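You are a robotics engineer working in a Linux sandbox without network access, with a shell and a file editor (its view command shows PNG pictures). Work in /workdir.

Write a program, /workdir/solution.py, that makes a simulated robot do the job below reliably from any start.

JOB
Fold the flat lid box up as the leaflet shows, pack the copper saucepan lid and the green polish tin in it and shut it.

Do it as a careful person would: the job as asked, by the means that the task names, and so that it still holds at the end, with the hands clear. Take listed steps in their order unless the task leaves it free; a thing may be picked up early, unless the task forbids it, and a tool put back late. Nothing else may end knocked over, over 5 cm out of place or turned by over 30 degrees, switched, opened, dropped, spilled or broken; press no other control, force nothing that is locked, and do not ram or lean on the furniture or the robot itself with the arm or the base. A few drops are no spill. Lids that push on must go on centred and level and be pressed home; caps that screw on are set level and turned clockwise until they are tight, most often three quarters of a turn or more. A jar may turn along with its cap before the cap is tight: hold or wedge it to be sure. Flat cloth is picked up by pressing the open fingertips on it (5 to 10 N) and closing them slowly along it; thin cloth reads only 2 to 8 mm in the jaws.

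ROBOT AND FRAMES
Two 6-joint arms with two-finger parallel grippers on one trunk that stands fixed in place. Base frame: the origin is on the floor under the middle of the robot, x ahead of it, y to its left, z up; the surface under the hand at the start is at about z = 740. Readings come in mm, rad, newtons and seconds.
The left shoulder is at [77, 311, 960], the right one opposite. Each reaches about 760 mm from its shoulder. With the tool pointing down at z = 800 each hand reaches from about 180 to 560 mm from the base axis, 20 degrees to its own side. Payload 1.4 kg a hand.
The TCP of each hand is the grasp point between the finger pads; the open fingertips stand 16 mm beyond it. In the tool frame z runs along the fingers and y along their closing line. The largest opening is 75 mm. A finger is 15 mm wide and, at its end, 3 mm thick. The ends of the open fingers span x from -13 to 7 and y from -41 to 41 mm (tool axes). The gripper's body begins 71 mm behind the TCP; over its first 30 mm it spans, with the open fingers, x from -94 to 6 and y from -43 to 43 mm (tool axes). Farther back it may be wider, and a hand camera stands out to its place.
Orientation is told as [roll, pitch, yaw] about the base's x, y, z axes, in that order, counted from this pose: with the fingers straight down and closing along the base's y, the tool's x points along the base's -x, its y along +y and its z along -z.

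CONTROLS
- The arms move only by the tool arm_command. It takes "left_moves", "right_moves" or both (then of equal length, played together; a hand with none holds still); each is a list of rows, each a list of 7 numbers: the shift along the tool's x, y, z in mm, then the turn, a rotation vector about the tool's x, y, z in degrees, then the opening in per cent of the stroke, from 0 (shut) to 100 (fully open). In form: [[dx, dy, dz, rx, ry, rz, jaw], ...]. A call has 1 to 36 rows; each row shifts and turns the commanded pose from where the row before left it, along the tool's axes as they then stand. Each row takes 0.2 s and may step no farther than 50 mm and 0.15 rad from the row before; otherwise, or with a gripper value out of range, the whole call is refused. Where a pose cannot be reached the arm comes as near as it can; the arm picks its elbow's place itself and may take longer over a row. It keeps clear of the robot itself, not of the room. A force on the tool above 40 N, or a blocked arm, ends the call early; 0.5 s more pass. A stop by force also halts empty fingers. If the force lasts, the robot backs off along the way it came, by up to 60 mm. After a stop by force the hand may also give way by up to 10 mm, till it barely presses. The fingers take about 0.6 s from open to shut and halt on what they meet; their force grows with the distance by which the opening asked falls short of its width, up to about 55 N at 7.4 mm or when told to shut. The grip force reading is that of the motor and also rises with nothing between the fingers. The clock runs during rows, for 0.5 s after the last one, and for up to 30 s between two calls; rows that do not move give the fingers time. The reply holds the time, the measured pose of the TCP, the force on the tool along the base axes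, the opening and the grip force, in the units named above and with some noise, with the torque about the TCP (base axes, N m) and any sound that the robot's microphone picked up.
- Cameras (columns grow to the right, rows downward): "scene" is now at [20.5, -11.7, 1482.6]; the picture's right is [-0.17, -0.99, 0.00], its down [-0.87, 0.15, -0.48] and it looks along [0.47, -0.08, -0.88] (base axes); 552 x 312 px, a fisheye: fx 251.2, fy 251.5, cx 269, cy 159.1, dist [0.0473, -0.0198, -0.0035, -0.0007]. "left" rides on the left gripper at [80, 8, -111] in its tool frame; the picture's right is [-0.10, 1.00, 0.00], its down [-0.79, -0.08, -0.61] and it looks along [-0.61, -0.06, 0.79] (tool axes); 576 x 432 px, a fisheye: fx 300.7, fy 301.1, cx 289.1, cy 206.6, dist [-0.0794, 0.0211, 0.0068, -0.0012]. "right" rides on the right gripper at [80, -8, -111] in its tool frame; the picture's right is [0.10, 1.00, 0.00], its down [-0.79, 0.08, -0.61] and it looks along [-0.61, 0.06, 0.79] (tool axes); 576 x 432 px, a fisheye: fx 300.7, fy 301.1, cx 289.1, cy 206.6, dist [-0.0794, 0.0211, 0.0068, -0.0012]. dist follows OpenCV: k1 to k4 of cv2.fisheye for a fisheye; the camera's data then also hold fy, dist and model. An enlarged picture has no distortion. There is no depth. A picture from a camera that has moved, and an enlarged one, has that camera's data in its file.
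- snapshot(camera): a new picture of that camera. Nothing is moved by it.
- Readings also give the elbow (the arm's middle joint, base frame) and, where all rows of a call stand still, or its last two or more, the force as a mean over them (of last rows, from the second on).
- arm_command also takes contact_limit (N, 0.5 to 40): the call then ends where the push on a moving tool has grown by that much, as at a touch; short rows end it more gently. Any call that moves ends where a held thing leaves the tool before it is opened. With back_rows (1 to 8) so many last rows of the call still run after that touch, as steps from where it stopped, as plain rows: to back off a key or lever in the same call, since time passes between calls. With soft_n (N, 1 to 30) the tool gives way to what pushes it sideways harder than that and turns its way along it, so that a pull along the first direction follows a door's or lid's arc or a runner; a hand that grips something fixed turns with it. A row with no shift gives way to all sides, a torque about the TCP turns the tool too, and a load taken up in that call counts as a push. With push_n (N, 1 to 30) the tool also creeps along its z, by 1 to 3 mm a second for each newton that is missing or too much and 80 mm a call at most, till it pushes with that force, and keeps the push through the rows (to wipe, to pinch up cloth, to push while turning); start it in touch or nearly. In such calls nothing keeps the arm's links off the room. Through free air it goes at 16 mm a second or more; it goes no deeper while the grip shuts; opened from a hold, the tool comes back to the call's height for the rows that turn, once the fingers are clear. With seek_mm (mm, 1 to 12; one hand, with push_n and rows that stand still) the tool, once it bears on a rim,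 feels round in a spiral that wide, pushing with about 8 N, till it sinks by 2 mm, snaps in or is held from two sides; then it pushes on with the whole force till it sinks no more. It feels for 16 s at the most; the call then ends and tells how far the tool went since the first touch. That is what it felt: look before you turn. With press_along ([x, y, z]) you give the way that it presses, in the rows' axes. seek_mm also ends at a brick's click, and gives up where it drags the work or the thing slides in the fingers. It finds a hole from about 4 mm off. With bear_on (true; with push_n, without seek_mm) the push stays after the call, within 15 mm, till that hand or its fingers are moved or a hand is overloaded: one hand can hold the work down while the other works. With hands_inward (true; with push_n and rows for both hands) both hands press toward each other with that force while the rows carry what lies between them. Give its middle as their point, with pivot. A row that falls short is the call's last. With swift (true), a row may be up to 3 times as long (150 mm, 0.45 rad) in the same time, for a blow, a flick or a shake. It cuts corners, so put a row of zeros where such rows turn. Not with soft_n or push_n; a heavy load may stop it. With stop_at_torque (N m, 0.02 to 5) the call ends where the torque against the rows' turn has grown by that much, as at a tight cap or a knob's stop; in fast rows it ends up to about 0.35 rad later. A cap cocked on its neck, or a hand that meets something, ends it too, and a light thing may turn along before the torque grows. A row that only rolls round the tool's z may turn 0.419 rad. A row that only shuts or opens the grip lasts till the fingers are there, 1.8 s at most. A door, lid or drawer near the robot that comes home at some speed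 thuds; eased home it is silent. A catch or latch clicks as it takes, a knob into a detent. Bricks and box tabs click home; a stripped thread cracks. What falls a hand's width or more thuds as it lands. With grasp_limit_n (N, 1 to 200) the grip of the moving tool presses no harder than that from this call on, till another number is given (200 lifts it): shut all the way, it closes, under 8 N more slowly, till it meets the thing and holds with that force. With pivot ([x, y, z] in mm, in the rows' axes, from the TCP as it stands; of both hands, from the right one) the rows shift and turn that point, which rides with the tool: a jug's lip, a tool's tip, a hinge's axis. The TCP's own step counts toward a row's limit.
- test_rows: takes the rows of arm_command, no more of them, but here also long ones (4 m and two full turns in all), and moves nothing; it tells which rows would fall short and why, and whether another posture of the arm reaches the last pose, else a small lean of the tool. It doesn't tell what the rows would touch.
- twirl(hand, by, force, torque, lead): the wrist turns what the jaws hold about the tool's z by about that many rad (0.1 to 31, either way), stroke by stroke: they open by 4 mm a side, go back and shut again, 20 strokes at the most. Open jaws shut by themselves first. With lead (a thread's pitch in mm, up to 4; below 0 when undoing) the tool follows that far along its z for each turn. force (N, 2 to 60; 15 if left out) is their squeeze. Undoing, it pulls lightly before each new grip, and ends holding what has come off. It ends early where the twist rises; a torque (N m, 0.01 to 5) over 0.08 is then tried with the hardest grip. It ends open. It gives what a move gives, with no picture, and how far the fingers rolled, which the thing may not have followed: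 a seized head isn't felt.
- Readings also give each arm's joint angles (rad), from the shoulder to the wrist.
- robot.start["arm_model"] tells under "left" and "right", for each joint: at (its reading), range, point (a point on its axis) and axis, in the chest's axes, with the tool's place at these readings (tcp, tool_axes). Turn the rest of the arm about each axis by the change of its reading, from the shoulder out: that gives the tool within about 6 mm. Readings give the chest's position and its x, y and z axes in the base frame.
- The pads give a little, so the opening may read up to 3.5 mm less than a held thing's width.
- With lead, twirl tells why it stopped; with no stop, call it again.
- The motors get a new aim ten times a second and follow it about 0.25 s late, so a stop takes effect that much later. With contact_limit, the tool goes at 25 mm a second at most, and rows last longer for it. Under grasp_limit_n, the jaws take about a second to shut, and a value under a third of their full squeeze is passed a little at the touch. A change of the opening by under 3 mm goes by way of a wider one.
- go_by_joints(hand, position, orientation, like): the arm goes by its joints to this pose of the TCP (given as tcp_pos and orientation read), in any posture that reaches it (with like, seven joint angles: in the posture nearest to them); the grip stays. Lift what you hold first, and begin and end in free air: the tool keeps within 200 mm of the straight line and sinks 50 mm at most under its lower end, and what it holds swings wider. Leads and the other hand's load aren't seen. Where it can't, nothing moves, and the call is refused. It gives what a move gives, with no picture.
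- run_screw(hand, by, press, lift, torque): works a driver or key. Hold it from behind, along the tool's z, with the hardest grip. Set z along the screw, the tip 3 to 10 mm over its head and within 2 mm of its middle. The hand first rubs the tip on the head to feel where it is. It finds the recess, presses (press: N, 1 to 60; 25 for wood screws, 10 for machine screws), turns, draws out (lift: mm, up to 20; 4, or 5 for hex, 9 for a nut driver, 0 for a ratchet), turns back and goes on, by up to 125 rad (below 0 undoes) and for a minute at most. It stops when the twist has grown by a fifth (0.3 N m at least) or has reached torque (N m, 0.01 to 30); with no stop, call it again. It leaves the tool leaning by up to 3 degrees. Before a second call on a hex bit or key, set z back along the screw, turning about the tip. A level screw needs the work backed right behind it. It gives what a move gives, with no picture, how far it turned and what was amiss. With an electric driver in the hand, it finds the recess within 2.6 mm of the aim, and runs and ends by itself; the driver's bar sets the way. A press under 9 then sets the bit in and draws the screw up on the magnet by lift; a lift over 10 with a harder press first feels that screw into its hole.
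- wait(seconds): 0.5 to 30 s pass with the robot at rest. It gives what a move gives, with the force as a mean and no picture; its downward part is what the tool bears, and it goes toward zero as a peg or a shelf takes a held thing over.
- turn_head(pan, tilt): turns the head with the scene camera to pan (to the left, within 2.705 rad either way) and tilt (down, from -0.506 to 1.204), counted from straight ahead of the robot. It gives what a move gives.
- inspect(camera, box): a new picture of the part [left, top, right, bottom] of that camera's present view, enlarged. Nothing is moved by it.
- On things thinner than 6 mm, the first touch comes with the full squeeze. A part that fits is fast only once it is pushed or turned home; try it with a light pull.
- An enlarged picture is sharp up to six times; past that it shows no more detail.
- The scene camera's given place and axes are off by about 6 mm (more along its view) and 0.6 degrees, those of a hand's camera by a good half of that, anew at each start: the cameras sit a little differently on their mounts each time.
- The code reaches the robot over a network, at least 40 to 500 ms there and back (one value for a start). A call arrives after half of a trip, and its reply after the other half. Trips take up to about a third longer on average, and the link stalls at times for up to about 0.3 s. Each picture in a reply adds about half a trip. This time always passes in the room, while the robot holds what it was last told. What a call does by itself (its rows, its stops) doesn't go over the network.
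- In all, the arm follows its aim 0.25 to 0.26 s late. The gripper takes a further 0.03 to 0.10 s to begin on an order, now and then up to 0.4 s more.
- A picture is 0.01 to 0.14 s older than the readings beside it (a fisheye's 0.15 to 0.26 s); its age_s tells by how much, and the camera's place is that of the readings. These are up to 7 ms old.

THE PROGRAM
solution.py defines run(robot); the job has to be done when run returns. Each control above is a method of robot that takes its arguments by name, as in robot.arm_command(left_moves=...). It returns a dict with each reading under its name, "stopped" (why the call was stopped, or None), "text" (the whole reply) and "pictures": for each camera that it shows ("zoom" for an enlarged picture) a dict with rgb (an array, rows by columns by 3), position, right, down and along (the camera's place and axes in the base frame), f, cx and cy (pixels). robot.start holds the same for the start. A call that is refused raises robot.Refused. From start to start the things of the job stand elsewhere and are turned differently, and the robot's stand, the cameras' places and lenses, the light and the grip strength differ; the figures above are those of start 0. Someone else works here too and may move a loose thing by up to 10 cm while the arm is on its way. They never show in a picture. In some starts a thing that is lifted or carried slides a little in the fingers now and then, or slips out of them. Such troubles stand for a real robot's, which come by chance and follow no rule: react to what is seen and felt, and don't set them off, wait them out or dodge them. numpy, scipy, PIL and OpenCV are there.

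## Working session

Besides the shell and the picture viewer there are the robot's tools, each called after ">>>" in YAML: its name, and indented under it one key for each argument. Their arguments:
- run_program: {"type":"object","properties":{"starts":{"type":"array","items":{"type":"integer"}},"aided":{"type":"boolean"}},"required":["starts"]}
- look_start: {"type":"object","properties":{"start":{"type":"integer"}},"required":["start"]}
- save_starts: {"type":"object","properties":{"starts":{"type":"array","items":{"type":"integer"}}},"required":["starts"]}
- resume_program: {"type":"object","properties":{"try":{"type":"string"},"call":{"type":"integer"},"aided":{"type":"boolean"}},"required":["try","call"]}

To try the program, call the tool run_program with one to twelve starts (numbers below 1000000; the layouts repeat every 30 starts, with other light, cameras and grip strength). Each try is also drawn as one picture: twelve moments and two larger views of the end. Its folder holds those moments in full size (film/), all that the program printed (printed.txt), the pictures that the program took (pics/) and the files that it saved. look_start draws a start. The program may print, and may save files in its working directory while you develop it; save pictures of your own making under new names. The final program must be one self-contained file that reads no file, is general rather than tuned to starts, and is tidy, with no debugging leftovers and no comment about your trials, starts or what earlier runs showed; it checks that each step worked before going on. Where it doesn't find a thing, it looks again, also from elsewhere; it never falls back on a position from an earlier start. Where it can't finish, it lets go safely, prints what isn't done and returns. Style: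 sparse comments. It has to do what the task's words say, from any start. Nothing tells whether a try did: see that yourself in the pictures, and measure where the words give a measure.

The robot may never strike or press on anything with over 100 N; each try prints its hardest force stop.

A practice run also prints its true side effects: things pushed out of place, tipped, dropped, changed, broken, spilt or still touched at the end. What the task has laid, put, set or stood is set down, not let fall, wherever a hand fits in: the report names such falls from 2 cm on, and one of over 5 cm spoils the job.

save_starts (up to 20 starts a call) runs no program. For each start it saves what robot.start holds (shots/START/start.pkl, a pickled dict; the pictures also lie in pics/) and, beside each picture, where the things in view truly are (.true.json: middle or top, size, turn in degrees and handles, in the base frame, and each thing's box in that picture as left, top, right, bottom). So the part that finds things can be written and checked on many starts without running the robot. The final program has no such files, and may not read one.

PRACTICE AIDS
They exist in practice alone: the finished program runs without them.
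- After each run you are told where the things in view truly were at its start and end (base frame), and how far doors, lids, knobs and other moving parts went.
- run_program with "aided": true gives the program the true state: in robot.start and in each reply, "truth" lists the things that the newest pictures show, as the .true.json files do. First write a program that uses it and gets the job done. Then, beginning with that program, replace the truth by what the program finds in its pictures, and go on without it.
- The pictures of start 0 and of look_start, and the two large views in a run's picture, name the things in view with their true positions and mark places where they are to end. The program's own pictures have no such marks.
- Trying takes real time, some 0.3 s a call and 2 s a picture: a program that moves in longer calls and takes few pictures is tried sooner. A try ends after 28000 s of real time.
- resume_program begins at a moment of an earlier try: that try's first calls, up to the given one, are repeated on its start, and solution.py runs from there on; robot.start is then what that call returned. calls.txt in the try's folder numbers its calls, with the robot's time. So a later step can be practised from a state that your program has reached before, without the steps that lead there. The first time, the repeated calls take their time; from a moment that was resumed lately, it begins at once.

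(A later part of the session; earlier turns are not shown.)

```bash
cd /workdir && cat src/vis.py src/eye.py src/room.py src/fit.py
```

```text
class Camera:
    def __init__(self, picture):
        self.rgb = np.asarray(picture['rgb'])
        self.p = np.array(picture['position'], float)
        self.R = Rot.from_matrix(np.column_stack([picture[k] for k in ('right', 'down', 'along')])).as_matrix()
        self.f = vec(picture['f'], picture.get('fy', picture['f']))
        self.c = vec(picture['cx'], picture['cy'])
        self.k = np.array(picture['dist']) if picture.get('model') == 'fisheye' else None

    def bend(self, t):
        return t * (1 + np.polyval([*self.k[::-1], 0], t * t))

    def project(self, P):
        d = (P - self.p) @ self.R
        if self.k is None:
            return self.c + self.f * d[..., :2] / np.maximum(d[..., 2:], 1e-3)
        r = np.hypot(d[..., :1], d[..., 1:2]) + 1e-9
        return self.c + self.f * d[..., :2] * self.bend(np.minimum(np.arctan2(r, d[..., 2:]), 1.5)) / r

    def rays(self, px):
        d = (np.asarray(px, float) - self.c) / self.f
        if self.k is not None:
            r = np.linalg.norm(d, axis=-1, keepdims=True) + 1e-9
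            t = np.linspace(0, 1.45, 300)
            d = d * np.tan(np.interp(r, self.bend(t), t)) / r
        return np.concatenate([d, np.ones_like(d[..., :1])], -1) @ self.R.T

    def pixels(self):
        return np.stack(np.meshgrid(*map(np.arange, self.rgb.shape[1::-1])), -1)

    def on_level(self, px, z):
        d = self.rays(px)
        return self.p + d * (z - self.p[2]) / d[..., 2:]

    def inside(self, px, margin=3):
        ok = ((px > margin) & (px < vec(*self.rgb.shape[1::-1]) - 1 - margin)).all(-1)
        return ok if self.k is None else ok & (np.linalg.norm((px - self.c) / self.f, axis=-1) < 0.97)


def sample(image, px):
    px = np.asarray(px, np.float32)
    flat = px.reshape(-1, px.shape[-2], 2)
    out = cv2.remap(image, flat[..., 0], flat[..., 1], cv2.INTER_LINEAR, borderMode=cv2.BORDER_REPLICATE)
    return out.reshape(px.shape[:-1] + image.shape[2:])


def mirrored(half):
    return half + [(-u, v) for u, v in half[::-1]]


def blank_panels():
    """name: (parent, point on the crease, direction away from it, outline); u runs across the blank, v toward the lid."""
    panels = {
        'base': (None, (0, 0), (0, 1), mirrored([(101.5, -86.6), (101.5, 86.6)])),
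        'front': ('base', (0, -86.6), (0, -1), mirrored([(103, -141.7), (103, -86.6)])),
        'top': ('front', (0, -141.7), (0, -1), mirrored([(99.3, -148.4), (99.5, -141.7)])),
        'inner': ('top', (0, -148.4), (0, -1), mirrored([(38.5, -202.3), (41, -205), (71.5, -205), (74, -202.3), (96.3, -202.3), (99.3, -148.4)])),
        'back': ('base', (0, 86.6), (0, 1), mirrored([(101.5, 86.6), (101.5, 141.6)])),
        'lid': ('back', (0, 141.6), (0, 1), mirrored([(97.2, 141.6), (97.2, 304.7)])),
        'flap': ('lid', (0, 304.7), (0, 1), mirrored([(92.5, 304.7), (81, 351.7)])),
    }
    for s, tag in ((1, '+'), (-1, '-')):
        def at(points, t=1):
            return [(s * u, t * v) for u, v in points][::s * t]
        ear = [(104.3, 83.3), (155.3, 83.3), (155.3, 123.5), (145, 143.3), (104.3, 143.3)]
        wing = [(97.2, 148), (106, 150), (116, 156.5), (125.5, 167), (135, 181.5), (144.3, 199.5), (144.3, 280), (97.2, 298)]
        panels['side' + tag] = ('base', (s * 101.5, 0), (s, 0), at([(101.5, -83.3), (157, -83.3), (157, 83.3), (101.5, 83.3)]))
        panels['front ear' + tag] = ('side' + tag, (s * 130, -83.3), (0, -1), at(ear, -1))
        panels['back ear' + tag] = ('side' + tag, (s * 130, 83.3), (0, 1), at(ear))
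        panels['wing' + tag] = ('lid', (s * 97.2, 223), (s, 0), at(wing))
    return panels


PANELS = blank_panels()
HALF = 1.4


def free_edges(step=6.0):
    """For each panel, points on its cut edges and their outward normals."""
    edges = {}
    for name, (_, _, _, outline) in PANELS.items():
        rows = []
        for a, b in zip(np.array(outline, float), np.roll(outline, -1, 0)):
            n = round(np.linalg.norm(b - a) / step)
            out = unit([b[1] - a[1], a[0] - b[0]])
            for t in (np.arange(n) + 0.5) / max(n, 1):
                p = a + t * (b - a)
                if all(cv2.pointPolygonTest(np.float32(o[3]), tuple(map(float, p + 5 * out)), True) < -0.5 for o in PANELS.values()):
                    rows.append([*p, 0, *out, 0])
        edges[name] = np.array(rows).reshape(-1, 6)
    return edges


EDGES = free_edges()


def cardness(rgb):
    c = rgb.astype(np.float32)
    return (c[..., 0] - c[..., 2]) / (c.sum(-1) + 150)


def panel_poses(place, angles):
    """For each panel, the turn and shift that take its flat mid-plane into the room."""
    poses = {}
    for name, (parent, crease, away, _) in PANELS.items():
        R, t = poses.get(parent) or (turn(Z, place[2]), vec(*place[:2], TABLE + HALF))
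        S, crease = turn((away[1], -away[0], 0), angles.get(name, 0)), vec(*crease, 0)
        poses[name] = R @ S, t + R @ (crease - S @ crease)
    return poses


def corners(place, angles):
    return np.array([R @ vec(*p, 0) + t for name, (R, t) in panel_poses(place, angles).items() for p in PANELS[name][3]])


FLAT = np.vstack(list(EDGES.values()))


def flat_outline(x, y, yaw):
    R = turn(Z, yaw)
    return FLAT[:, :3] @ R.T + vec(x, y, TABLE + 2 * HALF), FLAT[:, 3:] @ R.T


def image_normals(cam, P, along, out):
    px = cam.project(P)
    t = cam.project(P + along) - px
    n = t[:, ::-1] * vec(1, -1) / (np.linalg.norm(t, axis=1, keepdims=True) + 1e-9)
    return px, n * np.where(((cam.project(P + out) - px) * n).sum(1, keepdims=True) < 0, -1, 1)


def fit_flat(cam, place, spread, reaches):
    """Fit the flat blank's outline by moving the camera (first six of `spread`) and the blank (last three)."""
    p0, R0, K = cam.p, cam.R, cardness(cam.rgb)

    def outline(x):
        x = x * spread
        cam.p, cam.R = p0 + R0 @ x[:3], R0 @ spin(np.radians(x[3:6]))
        return flat_outline(*(place + x[6:]))

    def residuals(x):
        return np.r_[((cam.project(outline(x)[0][ok]) - hit[ok]) * n[ok]).sum(1) * 6 / reach, 0.5 * x]

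    x = np.zeros(9)
    for reach in reaches:
        P, N = outline(x)
        px, n = image_normals(cam, P, np.cross(Z, N), N)
        blur = 0.6 + reach / 20
        soft = cv2.GaussianBlur(K, (0, 0), blur)
        line = px[:, None] + np.linspace(-reach, reach, 61)[:, None] * n[:, None]
        step = sample(soft, line - 1.5 * blur * n[:, None]) - sample(soft, line + 1.5 * blur * n[:, None])
        step *= (sample(cam.hidden, line) == 0) & cam.inside(line)
        best = step.argmax(1)
        hit = line[np.arange(len(P)), best]
        ok = (step.max(1) > 0.04) & (best % 60 > 0) & cam.inside(px) & (sample(cam.hidden, px) == 0)
        x = least_squares(residuals, x, loss='cauchy').x
    return x * spread, int((abs(residuals(x)[:-9]) < 1.5).sum())


def find_box(cam, place, angles, turns):
    """Rough place and yaw of the box, folded to these angles, from a view of the whole table."""
    gx, gy = np.meshgrid(np.arange(-250, 1100, 5), np.arange(-750, 750, 5), indexing='ij')
    px = cam.project(np.stack([gx, gy, 0 * gx + TABLE], -1))
    K = sample(cardness(cam.rgb), px)
    seen = cam.inside(px) & (gx > 190) & (sample(cam.hidden, px) == 0)
    K = np.clip((K - np.median(K[seen & (gx < 900) & (abs(gy) < 550)]) - 0.06) / 0.03, -1, 1) * seen
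    best = (-np.inf, None)
    for yaw in place[2] + turns:
        shape = np.zeros((161, 161), np.uint8)
        for name, (R, t) in panel_poses(vec(*place[:2], yaw), angles).items():
            rays = np.array(PANELS[name][3]) @ R[:, :2].T + t - cam.p
            shadow = (cam.p + rays * (TABLE - cam.p[2]) / rays[:, 2:])[:, :2] - place[:2]
            cv2.fillPoly(shape, [np.int32(np.round(shadow[:, ::-1] / 5 + 80))], 1)
        mask = 2 * shape.astype(np.float32) - cv2.dilate(shape, np.ones((9, 9), np.uint8))
        _, score, _, (j, i) = cv2.minMaxLoc(cv2.matchTemplate(K.astype(np.float32), mask / np.float32(shape.sum()), cv2.TM_CCORR))
        if score > best[0]:
            best = score, vec(gx[i + 80, 0], gy[0, j + 80], yaw)
    return best


def fingertip_pixels(cam):
    """The two open fingertips in a hand camera that is posed in tool axes."""
    grey = cam.rgb.astype(np.float32).mean(2)
    found = []
    for corner in TIP_CORNERS:
        grid = np.stack(np.meshgrid(np.arange(-25, 25, 0.25), np.arange(-28, 30, 0.25)), -1) + cam.project(corner)
        patch = sample(grey, grid)
        light, dark = np.median(patch[:40]), np.percentile(patch[-40:], 10)
        count, labels, stats, _ = cv2.connectedComponentsWithStats(np.uint8(patch < 0.6 * light + 0.4 * dark))
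        if count < 2 or light < 2 * dark or np.ptp(np.percentile(patch[:40], [2, 98])) > 0.4 * light:
            found.append([np.nan] * 2)
            continue
        ys, xs = np.nonzero(labels == 1 + stats[1:, 4].argmax())
        found.append(grid[0, 0] + vec(xs[ys < ys.min() + 10].mean(), ys.min()) / 4 if ys.min() > 8 else [np.nan] * 2)
    return found


TIP_CORNERS = np.array([[7.0, -39, 16], [7.0, 39, 16]])


def mounted(cam, error):
    cam.p, cam.R = cam.p + cam.R @ error[:3], cam.R @ spin(np.radians(error[3:6]))
    return cam


class Eyes:
    """Hands out pictures whose camera poses are corrected, with the robot's own parts masked."""

    def __init__(self, robot, arms):
        self.robot, self.arms = robot, arms
        self.mount = {name: np.zeros(6) for name in ('scene', *HANDS)}
        self.wide = None

    def correct(self, name, picture):
        cam = mounted(Camera(picture), self.mount[name])
        if name in HANDS:
            p, R = pose_of(self.arms.now, name)
            tp, tR = true_pose(name, p, R, self.arms.error[name])
            cam.p, cam.R = tp + tR @ R.T @ (cam.p - p), tR @ R.T @ cam.R
        cam.hidden = np.zeros(cam.rgb.shape[:2], np.uint8)
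        if name == 'scene':
            cam.hidden[cam.on_level(cam.pixels(), 893)[..., 0] < 162] = 255
        for h in HANDS:
            balls = arm_balls(h, *self.arms.tip(h), self.arms.now[h + '_opening'] / 0.75)
            ring = np.array([math.cos(a) * cam.R[:, 0] + math.sin(a) * cam.R[:, 1] for a in np.arange(12) * math.pi / 6])
            for part in BALL_GROUPS[:3] if h == name else BALL_GROUPS:
                rim = (balls[part, None, :3] + (1.25 * balls[part, None, 3:] + 4) * ring).reshape(-1, 3)
                rim = rim[(rim - cam.p) @ cam.R[:, 2] > 20]
                if len(rim) > 2:
                    cv2.fillConvexPoly(cam.hidden, cv2.convexHull(np.int32(np.clip(cam.project(rim), -9000, 9000))), 255)
        return cam

    def look(self, name):
        self.picture = self.robot.snapshot(camera=name)['pictures'][name]
        cam = self.correct(name, self.picture)
        if name == 'scene':
            self.wide = cam
        return cam

    def zoom(self, points, margin=8):
        px = self.wide.project(points)
        box = np.clip(np.r_[px.min(0) - margin, px.max(0) + margin], 0, self.wide.rgb.shape[1::-1] * 2)
        return self.correct('scene', self.robot.inspect(camera='scene', box=[int(b) for b in box])['pictures']['zoom'])

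    def sight_blank(self, hand, place):
        """One calibration view: the read TCP pose, the camera in tool axes, and its pose as the blank tells it."""
        cam = self.look(hand)
        _, support = fit_flat(cam, place, vec(10, 10, 10, 4, 4, 4, 0, 0, 0), (45, 30, 20, 12, 6, 3, 3))
        p, R = pose_of(self.arms.now, hand)
        own = Camera(self.picture)
        own.p, own.R = R.T @ (own.p - p), R.T @ own.R
        return (p, R, own, cam) if support > 60 else None

    def calibrate(self, hand, views):
        spread = np.r_[np.radians([0.6, 0.7, 0.7, 3, 1.2, 3]), 14, 8, 6, 3.5, 3.5, 4.5, 0.35, 0.35, 0.35]
        tips = np.ma.median(np.ma.masked_invalid([fingertip_pixels(v[2]) for v in views]), 0)
        own = views[0][2]
        p0, R0 = own.p, own.R

        def residuals(x):
            own.p, own.R = p0, R0
            mounted(own, (x * spread)[9:])
            out = []
            for p, R, _, cam in views:
                tp, tR = true_pose(hand, p, R, x * spread)
                out += [*(tp + tR @ own.p - cam.p), *np.degrees(rotvec(tR @ own.R @ cam.R.T)) * 3]
            return np.r_[out, 3 * (own.project(TIP_CORNERS) - tips).filled(0).ravel(), 0.7 * x]

        fit = least_squares(residuals, np.zeros(15))
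        fit = least_squares(residuals, fit.x, loss='cauchy', f_scale=2.5)
        self.arms.error[hand], self.mount[hand] = np.split(fit.x * spread, [9])
        say('cal residual', round(float(np.median(abs(fit.fun[:6 * len(views)]))), 2))


GRID = np.stack(np.meshgrid(np.arange(150, 1000, 4.0), np.arange(-750, 860, 4.0), TABLE, indexing='ij'), -1)[:, :, 0]
PLACES = np.stack(np.meshgrid(np.arange(310, 540, 10.0), np.arange(-160, 161, 16.0), np.arange(-36, 41, 4.0)), -1).reshape(-1, 3)
PLENTY = 18


class Room:
    """The table's edges and the foot of the leaflet, and where between them the box is best worked on."""

    def __init__(self, cam):
        x, y, px = GRID[..., 0], GRID[..., 1], cam.project(GRID)
        rgb = sample(cam.rgb, px).astype(np.float32)
        seen = cam.inside(px) & (sample(cam.hidden, px) == 0)
        bare = seen & (cardness(rgb) < 0.08) & (abs(y) < 480)
        self.grey = np.median(rgb[bare & (x > 380) & (x < 750)], 0)
        light = np.log(rgb.mean(2) + 5)
        rise = np.ma.median(np.ma.array(light[4:] - light[:-4], mask=~(bare[4:] & bare[:-4])), 1).filled(0)
        self.edge = x[rise[:70].argmax() + 3, 0]
        band = np.log(rgb[abs(x[:, 0] - self.edge - 300) < 200] + 5)
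        change, across = np.linalg.norm(np.median(band[:, 4:] - band[:, :-4], 0), axis=1), y[0, 2:-2]
        self.ends = [across[(change * (s * across > 330)).argmax()] for s in (-1, 1)]
        white = np.uint8(seen & (rgb[..., 2] > 1.25 * self.grey[2]) & (x > 450) & (x < 880) & (abs(y) < 560))
        count, labels, stats, _ = cv2.connectedComponentsWithStats(cv2.morphologyEx(white, cv2.MORPH_CLOSE, np.ones((5, 5))))
        leaflet = np.zeros_like(white)
        if count > 1:
            cv2.fillConvexPoly(leaflet, cv2.convexHull(cv2.findNonZero(np.uint8(labels == 1 + stats[1:, 4].argmax()))), 1)
        self.free = 4 * (cv2.distanceTransform(1 - leaflet, cv2.DIST_L2, 5) - cv2.distanceTransform(leaflet, cv2.DIST_L2, 5))
        self.drawings = cv2.dilate(np.uint8(cardness(rgb * self.grey.mean() / self.grey) > 0.04) * leaflet, np.ones((3, 3)))

    def drawn_on(self, points):
        return sample(self.drawings, (points[..., 1::-1] - GRID[0, 0, 1::-1]) / 4) > 0

    def off_leaflet(self, points):
        return sample(self.free, (points[:, :2] - GRID[0, 0, :2])[:, ::-1] / 4)

    def spots(self, item):
        """Places on the table at which an item's hand can set it down and take it from straight above."""
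        spots = GRID[::2, ::2, :2].reshape(-1, 2)
        margin = np.min([spots[:, 0] - self.edge, spots[:, 1] - self.ends[0], self.ends[1] - spots[:, 1], self.off_leaflet(spots) - 90], 0)
        return spots[(margin > item.radius + 35) & (spots[:, 0] > 290) & (np.linalg.norm(spots - arm_base(item.hand)[:2], axis=1) < 440)]

    def ease(self, place, step):
        """How far (about mm) the hands stay from the ends of their reach, the trunk, the leaflet and each other."""
        room, balls = [], []
        for hand, point in step.items():
            tip, axes, jaw = in_room(place, hand, *point)
            balls.append(arm_balls(hand, tip, axes, jaw))
            near = balls[-1][:104]
            trunk = np.hypot(np.maximum(near[:, 0] - 145, 0), np.maximum(near[:, 2] - 893, 0))
            room += [leeway(hand, tip, axes), (trunk - near[:, 3]).min() - 15, (self.off_leaflet(near) + 0.15 * (near[:, 2] - TABLE) - near[:, 3]).min()]
        return min(room + [3 * (gap(*balls) - 10)] if len(balls) > 1 else room)

    def reachable(self, places, script):
        """A quick upper bound of the ease at many places; what is pressed on has to lie on the table."""
        R = Rot.from_euler('z', places[:, 2:], degrees=True).as_matrix()
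        origin, bound = places * vec(1, 1, 0) + TABLE * Z, np.full(len(places), float(PLENTY))
        for hand, (tip, axes, opening, *force) in {id(p): (h, p) for step in script for h, p in step.items()}.values():
            bound = np.minimum(bound, leeway(hand, origin + R @ tip, R @ axes))
            if force and force[0][2] < -3:
                bound = np.minimum(bound, (origin + R @ tip)[:, 0] - self.edge + 3)
        return bound

    def best(self, places, costs, script, outline, floor=-np.inf):
        """(score, ease, place) of the best of these places, or None if none scores over `floor`."""
        bound, found, script = self.reachable(places, script), None, list(script)
        for i in np.argsort(costs - bound):
            if bound[i] - costs[i] <= floor:
                break
            card = outline @ turn(Z, places[i, 2]).T + places[i] * vec(1, 1, 0)
            ease = min(bound[i], self.off_leaflet(card).min() - 5, card[:, 0].mean() - self.edge - 30) if costs[i] else bound[i]
            for k, step in enumerate(script):
                if ease - costs[i] <= floor:
                    script.insert(0, script.pop(max(k - 1, 0)))
                    break
                ease = min(ease, self.ease(places[i], step))
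            if ease - costs[i] > floor:
                floor, found = ease - costs[i] + 0.5, (ease - costs[i], ease, places[i])
        return found


Item = collections.namedtuple('Item', 'name hand radius level grip width seat yaw approach colour')
PAN_LID = Item('saucepan lid', 'left', 53, 5, 17, 26, (27, 4), -60, 300, lambda r, g, b: (r > 1.45 * g) & (r > 2 * b))
TIN = Item('polish tin', 'right', 25, 9, 4, 48, (-62, -10), 0, 150, lambda r, g, b: (g > 1.2 * r) & (g > 1.15 * b))


def spot(cam, item, grey):
    """Where the round patch of an item's colour lies on the table, or None."""
    grid = np.stack(np.meshgrid(np.arange(170, 880, 1.5), np.arange(-620, 780, 1.5), TABLE + item.level, indexing='ij'), -1)[:, :, 0]
    px = cam.project(grid)
    rgb = (cv2.GaussianBlur(cam.rgb, (0, 0), 0.8) + np.float32(2)) / grey
    mask = sample(np.uint8(item.colour(*np.moveaxis(rgb, 2, 0)) & (rgb.max(2) > 0.2) & (cam.hidden == 0)), px) * cam.inside(px)
    mask = cv2.morphologyEx(cv2.morphologyEx(mask, cv2.MORPH_CLOSE, np.ones((5, 5))), cv2.MORPH_OPEN, np.ones((3, 3)))
    best, found = 0.3, None
    for contour in cv2.findContours(mask, cv2.RETR_EXTERNAL, cv2.CHAIN_APPROX_SIMPLE)[0]:
        (j, i), radius = cv2.minEnclosingCircle(contour)
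        filled = math.sqrt(cv2.contourArea(cv2.convexHull(contour)) / math.pi)
        misfit = max(abs(1.5 * r / item.radius - 1) for r in (radius / 1.08, filled))
        if misfit < best:
            best, found = misfit, grid[0, 0, :2] + 1.5 * vec(i, j)
    return found


SLOT = {name: 3 + i for i, name in enumerate(PANELS)}
FACES = [(i, np.array([(*p, w) for p in panel[3]])) for i, panel in enumerate(PANELS.values()) for w in (0, HALF)]
RIM_PANEL = np.concatenate([np.full(len(EDGES[name]), i) for i, name in enumerate(PANELS)])
CHAINS = {'front': ('top', 'inner'), 'back': ('lid',)}
SPREAD = {'back': 0.7, 'lid': 0.8, 'front': 1, 'top': 4, 'inner': 4}
LOWEST = np.array([-39 if 'ear' in name else -20 * (name in ('flap', 'top', 'inner')) for name in PANELS])


def panel_map():
    owner = np.full((720, 720), -1, np.int32)
    for i, panel in enumerate(PANELS.values()):
        cv2.fillPoly(owner, [np.int32(np.round(panel[3])) + 360], i)
    return owner


OWNER = panel_map()


def evolve(merit, x, ways, rounds):
    """Climb by an evolution strategy that learns the shape of the peak; the columns of `ways` are its first steps."""
    rng, n = np.random.default_rng(0), ways.shape[1]
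    weights = np.log(7.5 / np.arange(1, 8))
    weights /= weights.sum()
    for _ in range(rounds):
        steps = np.kron([[1], [-1]], rng.standard_normal((11, n)))
        best = steps[np.argsort([-merit(x + ways @ step) for step in steps])[:7]]
        x = x + ways @ (weights @ best)
        ways = 0.98 * ways @ np.linalg.cholesky(0.7 * np.eye(n) + 0.3 * (best.T * weights) @ best)
    return x


class Sighting:
    """Fits the box's place and crease angles to a picture, by the card's silhouette and its cut edges, which are dark or dotted."""

    def __init__(self, cam, room):
        self.cam = cam
        rgb = cam.rgb * np.float32(room.grey.mean() / room.grey)
        level = cardness(cv2.GaussianBlur(rgb, (0, 0), 0.7))
        level /= np.median(np.r_[level[level > 0.06], 0.13])
        doubtful = (level > 1.55) | (level > 0.5) & room.drawn_on(cam.on_level(cam.pixels(), TABLE))
        self.card = np.clip(4 * level - 2, -1, 1) * ~doubtful * (cam.hidden == 0)
        light = cv2.GaussianBlur(np.log(rgb[..., :2].mean(2) + 20), (0, 0), 0.6)
        dark = cv2.morphologyEx(light, cv2.MORPH_BLACKHAT, cv2.getStructuringElement(cv2.MORPH_ELLIPSE, (7, 7)))
        gy, gx = np.gradient(light)
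        xx, xy, yy = (cv2.GaussianBlur(g, (0, 0), 1.5) for g in (gx * gx, gx * gy, gy * gy))
        dots = np.sqrt(abs((xx + yy) / 2 - np.hypot((xx - yy) / 2, xy)))
        grain = np.median(np.r_[dots[self.card > 0], 0.005])
        marks = np.tanh(np.dstack([cv2.GaussianBlur(dark, (0, 0), 1.1) / 0.18, np.maximum(dots - grain, 0) / 0.05]))
        self.cuts = np.float32((marks * cv2.dilate(np.uint8(level > 0.5), np.ones((5, 5)))[..., None] - 0.25) * (cam.hidden == 0)[..., None])
        self.scale = cam.f[0] / 800

    def silhouette(self, x):
        R, t = map(np.array, zip(*panel_poses(x[:3], dict(zip(PANELS, x[3:]))).values()))
        px = np.int32(16 * self.cam.project(np.vstack([face @ R[i].T + t[i] for i, face in FACES])) + 0.5)
        mask = np.zeros(self.card.shape, np.uint8)
        for _, face in FACES:
            cv2.fillPoly(mask, [px[:len(face)]], 1, shift=4)
            px = px[len(face):]
        return mask, R, t

    def score(self, x):
        mask, R, t = self.silhouette(x)
        points, out = (np.einsum('nij,nj->ni', R[RIM_PANEL], part) for part in (FLAT[:, :3], FLAT[:, 3:]))
        points += t[RIM_PANEL]
        to_eye = self.cam.p - points
        to_eye /= np.linalg.norm(to_eye, axis=1, keepdims=True)
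        start, way = (points - t[:, None]) @ R, to_eye @ R
        ahead = -start[..., 2] / (way[..., 2] + 1e-9)
        hit = np.clip(start[..., :2] + ahead[..., None] * way[..., :2] + 360.5, 0, 719).astype(int)
        covered = ((ahead > 2) & (OWNER[hit[..., 1], hit[..., 0]] == np.arange(len(R))[:, None])).any(0)
        facing = np.maximum((out * to_eye).sum(1), 0) * ~covered
        area = cv2.mean(self.card, mask)[0] * cv2.countNonZero(mask) / self.scale ** 2
        dark, dots = sample(self.cuts, self.cam.project(points)).T
        return area + facing @ (18 * dark + FLAT[:, 3] ** 2 * (45 * dots - 10 * dark))

    def misfit(self, x):
        """The area in square millimetres where the model and the card clearly disagree."""
        mask = self.silhouette(x)[0]
        wrong = np.where(mask, self.card < -0.5, self.card > 0.5) & (cv2.morphologyEx(mask, cv2.MORPH_GRADIENT, np.ones((21, 21))) > 0)
        return cv2.countNonZero(cv2.morphologyEx(np.uint8(wrong), cv2.MORPH_OPEN, np.ones((3, 3)))) / self.scale ** 2

    def fit(self, start, aims, thorough):
        """Place and angles, as one vector; `aims` holds the creases that may have changed, with their likely angles."""
        def merit(x):
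            surprise = np.minimum(np.minimum(abs(x - start), abs(x - hoped)), 25)
            excess = np.maximum(LOWEST - x[3:], 0).sum() + max(x[SLOT['back']] + x[SLOT['lid']] - 183, 0)
            return self.score(x) - 4 * surprise.sum() - 50 * excess * (1 + excess / 5)

        def choices(x, name):
            followers = [SLOT[n] for n in CHAINS.get(name, ())]
            for angle in range(0, 91, 10) if followers else range(-39 * ('ear' in name), 121, 3):
                for further in range(0, 97, 12 // len(followers)) if followers else [0]:
                    y = x.copy()
                    y[SLOT[name]], y[followers] = angle, further
                    yield y
            yield x

        def improve(x, width, rounds):
            for name in aims:
                if name not in sum(CHAINS.values(), ()):
                    x = max(choices(x, name), key=merit)
            return evolve(merit, x, width * ways, rounds)

        loose = [SLOT[name] for name in aims]
        ways = np.eye(len(start))[:, [0, 1, 2] + loose] * ([1, 1, 0.4] + [SPREAD.get(name, 2) for name in aims])
        hoped = start.copy()
        hoped[loose] = list(aims.values())
        if not thorough:
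            return evolve(merit, evolve(merit, start, 3 * ways[:, :3], 8), ways, 12 + len(aims))
        seeds = start, evolve(merit, hoped, 6 * ways[:, :3], 8)
        return improve(max((improve(x, 3, 14) for x in seeds), key=merit), 1.2, 12 + 3 * len(aims))
```

```bash
cd /workdir && cat seg.sh brief.sh; sh seg.sh 068_start38 310 316 260; grep -n -B6 -A2 "40" runs/065_start96/out.txt | grep -B5 -A2 "MISSED" | cut -c1-260 | head -40
```

```text
# usage: sh seg.sh rundir from to [width]
awk -v a=$2 -v b=$3 '{n=$1+0; if ($1=="!") n=$2+0; if (n>0) cur=n; if (cur>=a && cur<=b) print}' runs/$1/out.txt | cut -c1-${4:-230}
# usage: sh brief.sh runprefix  -> steps, misses
for d in runs/$1*; do echo "$d: $(grep -E 'MARK|MISSED|Error|Unfinished|DONE|catch up|real time' $d/out.txt | grep -v calibrated0 | sed -E "s/== MARK ([^ ]*) call ([0-9]*).*/\1@\2/; s/MISSED (sides up|front wall up and rolled over)/MISS/; s/DONE.*('back'.*'flap': [0-9]*).*/DONE \1/; s/_(up|in|into_their|square|and|packed)([0-9])/\2/" | cut -c1-${2:-90} | tr '\n' ' ')"; done
310 take_side l at [-110.1 32.5 25.1] o2.1 g52 err [2 1 1] F [-5 -0 6]  | 413,-21,1 S-=73
311 roll_front l at [-110.6 34.8 23 ] o2.1 g52 err [21 -11 14] F [-2 -0 20]  | 412,-21,0
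312 roll_front r at [ 11.9 -241.3 92.1] o30.2 g0 err [0 -3 1] F [-1 -1 2]  |
313 hover r at [ 14.2 -216.6 23.6] o30.2 g0 err [2 -2 2] F [0 -0 3]  |
   ! 314 stopped in row 3 (right hand): the force on the tool passed its limit at 40 N (the readings are from after the stop); the commanded pose is now the measured one
MISSED front wall up and rolled over stopped in row 3 (right hand): the force on the tool passed its limit at 40 N (the readings are from after the stop); the commanded pose is now the measured one
315 back_off l at [-110.7 34.5 23.6] o43.0 g0 err [-2 1 -2] F [-1 1 2] r at [ 11.4 -195.6 31 ] o74.5 g0 err [-0 3 4] F [2 -2 5]  | 413,-22,1
316 back_off l at [-123.5 60.1 57 ] o43.0 g0 err [-2 2 -3] F [4 -3 -2] r at [ 10.4 -230.5 54.4] o75.0 g0 err [-1 0 -4] F [0 1 -2]  |
227-248 let_go l at [-112 28.4 92.9] o50.0 g0 err [1 0 -1] F [-1 1 -3]  | 424,-4,1 WT=76 IW=104
228-249 seat_tabs r at [12.8 -83 17.3] o8.6 g32 err [1 -1 -1] F [-7 -1 1]  | 426,-7,1
229-   ! 250 heard: click, click | heard: click, click
230-250 seat_tabs r at [ 8.6 -86 11.3] o20.6 g36 err [-7 3 17] F [7 -3 25] gap25 | 423,6,0 WT=83 IW=98
231:   ! 251 stopped in row 1 (right hand): the force on the tool passed its limit at 40 N (the readings are from after the stop); the commanded pose is now the measured one
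232:MISSED front wall up and rolled over stopped in row 1 (right hand): the force on the tool passed its limit at 40 N (the readings are from after the stop); the commanded pose is now the measured one
233-252 back_off l at [-113.7 13.8 93.4] o75.0 g0 err [0 -0 0] F [1 1 0] r at [ 8.4 -101 19.2] o74.2 g0 err [0 -9 7] F [2 -1 11] gap25 | 424,10,1 WT=82 IW=97
234-253 back_off l at [-112.8 33.8 130.5] o75.0 g0 err [1 0 -1] F [-0 -1 -3] r at [11.7 -86.9 56 ] o74.8 g0 err [1 -1 -5] F [2 -0 -2] gap37 | 423,12,0 y8
```

```bash
cd /workdir && sh brief.sh 065 150 | head -120
```

```text
runs/065_start106: blank_found0@7 sides0@109 sides1@128 sides2@191 front_ears0@222 back_ears0@239 front_wall0@267 front_wall1@299 tabs0@310 back_ears0@329 back_wall0@356 far_wing0@377 near_wing0@398 flap0@418 saucepan_lid0@441 polish_tin0@465 lid_shut0@489 DONE 'back': 85, 'lid': 95, 'flap': 76 end@489 real time 1144.9196829795837 calls 489 
runs/065_start108: blank_found0@7 sides0@96 sides1@143 sides2@159 sides3@228 front_ears0@255 back_ears0@284 front_wall0@312 MISS the polish tin is nowhere to be seen front_wall1@350 MISS the polish tin is nowhere to be seen front_wall2@370 MISS the polish tin is nowhere to be seen front_wall3@390 MISS the polish tin is nowhere to be seen front_wall4@410 MISS the polish tin is nowhere to be seen front_wall5@430 MISS the polish tin is nowhere to be seen front_wall6@450 MISS the polish tin is nowhere to be seen front_wall7@470 MISS the polish tin is nowhere to be seen front_wall8@490 MISS the polish tin is nowhere to be seen front_wall9@510 MISS the polish tin is nowhere to be seen front_wall10@530 MISS the polish tin is nowhere to be seen front_wall11@550 <run_path>.Unfinished: "front wall up and rolled over" did not succeed end@550 real time 1123.2515716552734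 calls 550 
runs/065_start117: blank_found0@7 sides0@109 sides1@160 front_ears0@179 back_ears0@196 front_wall0@224 front_wall1@246 tabs0@257 back_ears0@276 back_wall0@303 far_wing0@324 near_wing0@345 flap0@365 saucepan_lid0@388 polish_tin0@412 lid_shut0@436 DONE 'back': 86, 'lid': 94, 'flap': 76 end@436 real time 1025.0808191299438 calls 436 
runs/065_start34: blank_found0@7 sides0@86 sides1@104 sides2@154 front_ears0@173 back_ears0@191 front_wall0@219 front_wall1@241 tabs0@252 back_ears0@271 back_wall0@288 far_wing0@309 near_wing0@330 flap0@350 saucepan_lid0@373 polish_tin0@397 lid_shut0@421 DONE 'back': 85, 'lid': 94, 'flap': 74 end@421 real time 1009.8850612640381 calls 421 
runs/065_start35: blank_found0@7 sides0@92 sides1@142 sides2@190 sides3@238 sides4@255 sides5@273 front_ears0@309 back_ears0@329 front_wall0@357 front_wall1@397 tabs0@408 back_ears0@427 back_wall0@444 far_wing0@465 near_wing0@486 flap0@506 saucepan_lid0@537 polish_tin0@553 lid_shut0@577 DONE 'back': 90, 'lid': 92, 'flap': 58 end@577 real time 1203.6132323741913 calls 577 
runs/065_start37: blank_found0@7 sides0@100 sides1@179 front_ears0@207 MISSED back ears in stopped in row 10 (left hand): the force on the tool passed its limit at 41 N (the readings are from after the stop); the commande back_ears0@258 MISSED back ears in stopped in row 5 (left hand): the force on the tool passed its limit at 44 N (the readings are from after the stop); the commanded back_ears1@278 MISSED back ears in stopped in row 5 (left hand): the force on the tool passed its limit at 45 N (the readings are from after the stop); the commanded back_ears2@292 MISSED back ears in stopped in row 5 (left hand): the force on the tool passed its limit at 46 N (the readings are from after the stop); the commanded back_ears3@306 MISSED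 back ears in stopped in row 5 (left hand): the force on the tool passed its limit at 44 N (the readings are from after the stop); the commanded back_ears4@320 <run_path>.Unfinished: "back ears in" did not succeed end@320 real time 983.760005235672 calls 320 
runs/065_start38: blank_found0@7 sides0@97 sides1@182 front_ears0@229 back_ears0@258 front_wall0@286 MISS the right hand holds 31.5 mm front_wall1@325 MISS the right hand holds 48.7 mm front_wall2@354 MISS the right hand holds 49.6 mm front_wall3@383 MISS the right hand holds 50.6 mm front_wall4@412 MISS the right hand holds 51.0 mm front_wall5@441 MISS the right hand holds 51.0 mm front_wall6@470 MISS the right hand holds 32.8 mm front_wall7@501 MISS the right hand holds 51.0 mm front_wall8@520 MISS the right hand holds 35.3 mm front_wall9@549 MISS the right hand holds 34.2 mm front_wall10@568 MISS the right hand holds 32.3 mm front_wall11@599 <run_path>.Unfinished: "front wall up and rolled over" did not succeed end@599 real time 1517.6761996746063 calls 599 
runs/065_start40: blank_found0@7 sides0@79 sides1@127 front_ears0@170 back_ears0@199 front_wall0@227 front_wall1@259 tabs0@270 back_ears0@289 back_wall0@316 far_wing0@337 near_wing0@358 flap0@378 saucepan_lid0@401 MISSED polish tin packed the right hand holds 0.0 mm polish_tin0@413 polish_tin1@429 lid_shut0@453 DONE 'back': 87, 'lid': 92, 'flap': 64 end@453 real time 1107.0968174934387 calls 453 
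runs/065_start92: blank_found0@7 sides0@108 sides1@126 sides2@176 front_ears0@205 back_ears0@222 front_wall0@250 front_wall1@282 tabs0@293 back_ears0@312 back_wall0@339 far_wing0@360 near_wing0@381 flap0@401 saucepan_lid0@432 polish_tin0@448 lid_shut0@472 DONE 'back': 86, 'lid': 94, 'flap': 75 end@472 real time 1094.4608302116394 calls 472 
runs/065_start96: blank_found0@7 sides0@98 sides1@148 front_ears0@167 back_ears0@185 front_wall0@221 MISS stopped in row 1 (right hand): the force on the tool passed its limit at 40 N (the readings are from after the stop); the commanded pose is now t front_wall1@256 tabs0@267 back_ears0@286 back_wall0@303 far_wing0@324 near_wing0@345 flap0@365 saucepan_lid0@388 polish_tin0@404 lid_shut0@428 DONE 'back': 89, 'lid': 93, 'flap': 61 end@428 real time 1076.0244739055634 calls 428 
```

```bash
cd /workdir && for s in 35 108 34 92 106; do echo "== $s"; awk '/>> sides up 0/{p=1} /MARK front_ears/{p=0} p' runs/065_start$s/out.txt | grep -E "^\{|MARK|seen.*S[-+]=" | cut -c1-200; done
```

```text
== 35
{'s': 1, 'hand': 'left', 'flat': np.True_, 'roll': 12, 'lean': 4, 'yaw': 90}
  seen [391.  111.   26.4] d[-0.8 -0.3  0.3] S-=5/0 S+=80/81 [0]
== MARK sides_up0 call 92 time 144.1 | 396,108,0 y26 t0 
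{'s': -1, 'hand': 'right', 'flat': np.True_, 'roll': 12, 'lean': 4, 'yaw': 90}
  seen [390.7 107.9  25.9] d[-1.  -1.3 -0.1] S-=8/4 [119]
  seen [392.8 108.8  26.7] d[-2.  -1.5 -0.3] S-=11/6 [189]
== MARK sides_up1 call 142 time 221.0 | 407,105,0 y28 t0 
{'s': -1, 'hand': 'right', 'flat': np.True_, 'roll': 12, 'lean': 4, 'yaw': 90}
== MARK sides_up2 call 190 time 295.6 | 421,105,0 y32 t0 
{'s': -1, 'hand': 'right', 'flat': np.True_, 'roll': 12, 'lean': 4, 'yaw': 90}
== MARK sides_up3 call 238 time 371.3 | 432,103,0 y35 t0 
{'s': -1, 'hand': 'right', 'flat': np.False_, 'roll': 12, 'lean': 4, 'yaw': 90}
== MARK sides_up4 call 255 time 408.8 | 438,101,0 y35 t0 
{'s': -1, 'hand': 'right', 'flat': np.False_, 'roll': 12, 'lean': 4, 'yaw': 90}
  seen [438.2 102.9  36. ] d[ 0.5 -0.3 -0. ] S-=78/78 [0]
== MARK sides_up5 call 273 time 446.9 | 442,100,0 y36 t0 
  seen [373.3  94.9  12.6] d[ 0.6 -0.3  0.6] S+=75/75 FE-=76/75 FE+=76/76 [0]
== 108
{'s': -1, 'hand': 'left', 'flat': np.True_, 'roll': 12, 'lean': 4, 'yaw': 90}
  seen [479.5 117.3   6.5] d[-1.2  1.1 -0.3] S-=12/9 WT=-3/-0 IW=3/-0 W-=3/0 [581, 528, 0]
== MARK sides_up0 call 96 time 168.4 | 491,114,0 y3 t0 
{'s': -1, 'hand': 'left', 'flat': np.True_, 'roll': 12, 'lean': 4, 'yaw': 90}
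  seen [499.3 125.3   0.8] d[-1.4 -0.   0.1] S-=19/17 [0]
== MARK sides_up1 call 143 time 250.6 | 504,119,0 y0 t0 
{'s': -1, 'hand': 'right', 'flat': np.False_, 'roll': 12, 'lean': 4, 'yaw': 90}
  seen [500.9 124.9   1.2] d[-0.8  0.6  0.5] S-=80/80 [140]
== MARK sides_up2 call 159 time 288.8 | 505,118,0 y0 t0 BE-=-9
{'s': 1, 'hand': 'right', 'flat': np.True_, 'roll': 12, 'lean': 4, 'yaw': 90}
  seen [374.9  34.1 -23. ] d[ 0.3 -1.2  0.2] S-=83/84 [181]
  seen [376.2  32.1 -23.3] d[ 0.5 -1.2 -0. ] S+=80/81 [164]
== MARK sides_up3 call 228 time 423.0 | 379,27,0 y-24 t0 BE-=-8
  seen [389.9  34.4 -20.2] d[ 0.2 -1.8  0.1] S-=78/78 S+=75/76 FE-=76/75 FE+=77/76 [145]
== 34
{'s': -1, 'hand': 'right', 'flat': np.True_, 'roll': 12, 'lean': 4, 'yaw': 90}
  seen [450.   10.5  18.1] d[-0.9 -0.5 -0.3] S-=18/17 [0]
== MARK sides_up0 call 86 time 130.9 | 451,10,0 y18 t0 
{'s': -1, 'hand': 'right', 'flat': np.False_, 'roll': 12, 'lean': 4, 'yaw': 90}
  seen [453.5   7.7  18.1] d[-0.3 -0.3 -0.3] S-=81/82 [0]
== MARK sides_up1 call 104 time 167.8 | 454,7,0 y18 t0 
{'s': 1, 'hand': 'right', 'flat': np.True_, 'roll': 12, 'lean': 4, 'yaw': 90}
  seen [380.8 -50.1  -2.9] d[-0.1 -0.1 -0.3] S+=80/79 [0]
== MARK sides_up2 call 154 time 257.7 | 381,-51,0 y-3 t0 FE-=-2
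  seen [380.8 -50.6  -3. ] d[-0.1 -0.6 -0.4] S-=74/76 S+=75/74 FE-=76/74 FE+=75/75 [0]
== 92
{'s': -1, 'hand': 'right', 'flat': np.True_, 'roll': 12, 'lean': 0, 'yaw': -90}
  seen [ 473.3 -178.9   36.4] d[-1.6 -0.6 -0.9] S-=16/12 [0]
== MARK sides_up0 call 108 time 151.8 | 470,-172,0 y37 t0 S-=12
{'s': -1, 'hand': 'right', 'flat': np.False_, 'roll': 12, 'lean': 0, 'yaw': -90}
  seen [ 480.7 -183.9   37.3] d[-1.2 -0.6 -1. ] S-=80/82 [97]
== MARK sides_up1 call 126 time 185.6 | 477,-177,0 y38 t0 S-=82 FE-=-5 BE-=-5
{'s': 1, 'hand': 'right', 'flat': np.True_, 'roll': 12, 'lean': 4, 'yaw': 90}
  seen [ 376.6 -163.7    0.4] d[-1.3 -0.4 -0.9] S+=78/78 [32]
== MARK sides_up2 call 176 time 274.1 | 373,-157,0 y1 t0 S-=81 FE-=-5
  seen [ 378.5 -159.7   -3.5] d[-0.4 -0.4 -0.8] S-=75/76 S+=74/73 FE-=76/76 FE+=76/76 [32]
== 106
{'s': -1, 'hand': 'right', 'flat': np.True_, 'roll': 12, 'lean': 0, 'yaw': -90}
  seen [ 454.3 -153.6   29.2] d[-0.4 -0.6  0. ] S-=21/20 [0]
== MARK sides_up0 call 109 time 156.8 | 453,-156,0 y29 t0 S-=20
{'s': -1, 'hand': 'right', 'flat': np.False_, 'roll': 12, 'lean': 0, 'yaw': -90}
  seen [ 461.4 -160.5   29.7] d[-0.2 -0.5  0.6] S-=82/83 [390]
== MARK sides_up1 call 128 time 192.0 | 460,-163,0 y29 t0 S-=83 FE-=-10
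{'s': 1, 'hand': 'right', 'flat': np.True_, 'roll': 12, 'lean': 4, 'yaw': 90}
  seen [ 380.5 -150.8    0.9] d[-0.2 -0.8 -0.2] S+=78/78 [516, 472]
== MARK sides_up2 call 191 time 295.7 | 379,-153,0 y1 t0 S-=83 FE-=-10
  seen [ 383.4 -146.6    0.5] d[ 0.7 -0.6  0.3] S-=75/78 S+=74/73 FE-=76/75 FE+=76/76 [266]
```

```bash
cd /workdir && sh seg.sh 065_start35 93 142 175; echo; sh seg.sh 065_start35 239 255 175
```

```text
95 prise r at [-130.6 -45.9 82 ] o75.1 g0 err [-4 -0 1] F [-4 -3 2]  |
  seen [390.8 110.3  26.3] d[-0.9 -0.9  0.3] [125]
97 hover r at [-127.4 -44.5 15.3] o75.1 g0 err [-0 1 3] F [-1 0 3]  |
98 prise r at [-133.5 -46.8 1.6] o74.5 g0 err [13 -2 14] F [5 3 29]  |
99 prise r at [-132.8 -46 3.1] o74.5 g0 err [14 -1 13] F [2 2 27]  |
100 prise r at [-132.8 -45 4.1] o74.5 g0 err [14 0 12] F [2 1 24]  |
101 prise r at [-132.8 -44.3 3.9] o74.5 g0 err [14 1 10] F [2 1 22]  |
102 prise r at [-127.1 -46.4 4.3] o61.2 g9 err [12 -0 10] F [-0 3 22]  | 393,105,1 y25
103 prise r at [-125.6 -46.2 6.9] o60.6 g12 err [3 -2 9] F [-1 4 18]  | 393,105,0 S-=4
104 prise r at [-124.8 -46.3 9.7] o60.3 g12 err [-2 -3 9] F [-7 -0 17]  | S-=10
105 prise r at [-124.8 -46.3 9.6] o60.3 g12 err [-2 -3 10] F [-6 1 18]  |
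106 prise r at [-123.3 -46.5 12.9] o59.7 g9 err [-8 -4 11] F [-6 0 16]  | S-=18
107 prise r at [-123.3 -46.6 12.7] o59.7 g8 err [-8 -4 12] F [-6 1 20]  |
108 prise r at [-123.3 -46.6 12.7] o59.7 g8 err [-8 -4 12] F [-6 1 20]  |
109 prise r at [-131.4 -46.1 6.5] o74.8 g0 err [-6 -1 3] F [-0 4 8]  | 395,106,0 y26 S-=4 S+=80
110 prise r at [-126.6 -44.2 76.7] o75.1 g0 err [-1 0 -2] F [3 1 -1]  | 396,106,0
111 prise r at [-126.5 -44.1 76.7] o75.1 g0 err [-0 0 -2] F [2 1 -2]  |
  seen [390.7 107.9  25.9] d[-1.  -1.3 -0.1] S-=8/4 [119]
113 hover r at [-127.7 -43.3 13.4] o75.1 g0 err [-0 2 0] F [-1 -1 3]  |
114 prise r at [-134.2 -45.3 3.3] o74.5 g0 err [13 -1 14] F [5 4 28]  |
115 prise r at [-134.2 -45.5 3.9] o74.5 g0 err [13 -1 11] F [5 2 24]  |
116 prise r at [-133.8 -45.2 4.1] o74.5 g0 err [13 -1 10] F [2 1 22]  |
117 prise r at [-127.6 -46.8 4.3] o59.7 g11 err [11 -1 11] F [-3 0 22]  | 392,103,1 y25
118 prise r at [-126.1 -47.1 6.4] o59.2 g9 err [3 -3 9] F [-5 1 19]  | 392,103,0 S-=7
119 prise r at [-125.5 -46.9 9.5] o58.9 g8 err [-2 -3 9] F [-6 1 19]  | S-=14
120 prise r at [-126.8 -47.3 14.8] o51.6 g16 err [-14 -5 11] F [-6 -2 16]  | 393,104,0 S-=24
121 prise r at [-126.6 -47.5 15 ] o51.6 g15 err [-13 -5 13] F [2 3 16]  |
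122 prise r at [-126.8 -47.6 14.6] o51.6 g15 err [-14 -5 14] F [4 3 19]  |
123 prise r at [-126.4 -46.7 14.6] o51.6 g16 err [-14 -5 14] F [2 4 18]  | 393,103,0
124 prise r at [-138.4 -46.8 7.4] o74.5 g0 err [-9 -2 2] F [1 2 5]  | 398,106,0 y26 S-=6
125 prise r at [-132.9 -41.4 78.6] o74.8 g0 err [-1 1 -2] F [-0 -0 -3]  | 399,107,1 y27
126 fold_side r at [-135.9 -39.7 88.7] o74.8 g0 err [-2 0 -2] F [3 1 -1]  |
  seen [392.8 108.8  26.7] d[-2.  -1.5 -0.3] S-=11/6 [189]
128 fold_side l at [7 24 93] o0.0 g42 err [-1 2 0] F [0 -0 3] gap57 |
129 pin l at [7.6 24.5 4.8] o0.0 g41 err [ 9 -22 18] F [1 7 23]  | 401,104,0
130 pin l at [7.6 24.8 5.3] o0.0 g42 err [10 -22 17] F [1 1 14]  |
131 pin l at [7.6 24.5 4.9] o0.0 g42 err [10 -22 18] F [-2 6 22]  |
132 pin l at [7.7 24.5 4.9] o0.0 g42 err [10 -22 17] F [-3 6 20]  |
133 hover r at [-133.2 -39 25.6] o74.8 g0 err [-1 -1 1] F [-1 1 2]  |
134 fold_side r at [-131.3 -39.5 12.4] o75.1 g1 err [-33 -2 -8] F [-12 -5 18] gap43 | 402,104,0
135 fold_side r at [-80.4 -35.9 54.1] o22.0 g0 err [1 -1 1] F [-1 -0 1] gap43 | 407,105,0 y28 S-=7
136 fold_side r at [-52.5 -39 27.5] o22.0 g0 err [0 1 -0] F [-5 -1 2] gap24 |
137 fold_side r at [-64.3 -37.4 22.2] o22.0 g0 err [-2 -0 -3] F [4 -0 -2] gap22 |
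138 fold_side r at [-62.6 -35 24.5] o22.0 g0 err [-1 0 -3] F [1 -1 -2] gap21 |
139 fold_side r at [-126.8 -33.8 100.7] o22.0 g0 err [-1 0 -4] F [0 1 -3]  |
140 unpin l at [ 4.1 28.6 102.4] o0.0 g42 err [2 2 -1] F [0 -0 -4] gap46 |
  seen [402.6 107.7  28.6] d[-0.2 -0.6  0.6] [0]
== MARK sides_up1 call 142 time 221.0 | 407,105,0 y28 t0 
>> sides up 2
plan [402.6 107.7  28.6] -> [402.6 107.7  28.6] 18 None
{'s': -1, 'hand': 'right', 'flat': np.True_, 'roll': 12, 'lean': 4, 'yaw': 90}
plan [402.6 107.7  28.6] -> [402.6 107.7  28.6] 18 None

241 fold_side r at [-131 -43.2 90.4] o72.5 g0 err [-2 -1 -0] F [-1 1 1]  |
  seen [427.1 106.   34.8] d[-0.6 -0.2 -0.2] [151]
243 fold_side l at [9.8 25.4 92.4] o0.0 g42 err [0 3 -1] F [2 -1 1] gap58 |
244 pin l at [8.8 25.3 4.8] o0.0 g41 err [10 -25 19] F [-0 5 22]  | 436,101,0
245 pin l at [8.8 25.4 4.8] o0.0 g42 err [10 -25 18] F [-3 5 20]  |
246 hover r at [-134.9 -39.4 22 ] o72.5 g0 err [-3 -2 -1] F [-5 -1 2]  |
247 fold_side r at [-114.9 -39.9 16.4] o75.1 g0 err [-17 -2 -5] F [-8 0 2] gap45 |
248 fold_side r at [-78.3 -35.2 54.7] o22.0 g0 err [-2 2 0] F [-6 0 1] gap46 | 438,101,0 S-=15
249 fold_side r at [-50.2 -39.7 27.8] o22.0 g0 err [-2 1 -0] F [-9 1 1] gap26 |
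250 fold_side r at [-58.4 -37 22.3] o22.0 g0 err [-3 0 -3] F [6 0 -2] gap23 |
251 fold_side r at [-58.3 -36.5 24.7] o22.0 g0 err [-3 0 -3] F [5 -0 -1] gap23 |
252 fold_side r at [-122.4 -35.2 101.9] o22.0 g0 err [-1 1 -4] F [0 -1 -3]  |
253 unpin l at [ 7.1 27.7 100.3] o0.0 g41 err [1 1 -3] F [-1 -1 -3] gap46 |
  seen [433.  103.7  35.4] d[-0.8 -0.6  0.3] [0]
== MARK sides_up4 call 255 time 408.8 | 438,101,0 y35 t0 
>> sides up 5
plan [433.  103.7  35.4] -> [433.  103.7  35.4] 18 None
{'s': -1, 'hand': 'right', 'flat': np.False_, 'roll': 12, 'lean': 4, 'yaw': 90}
plan [433.  103.7  35.4] -> [433.  103.7  35.4] 18 None
```

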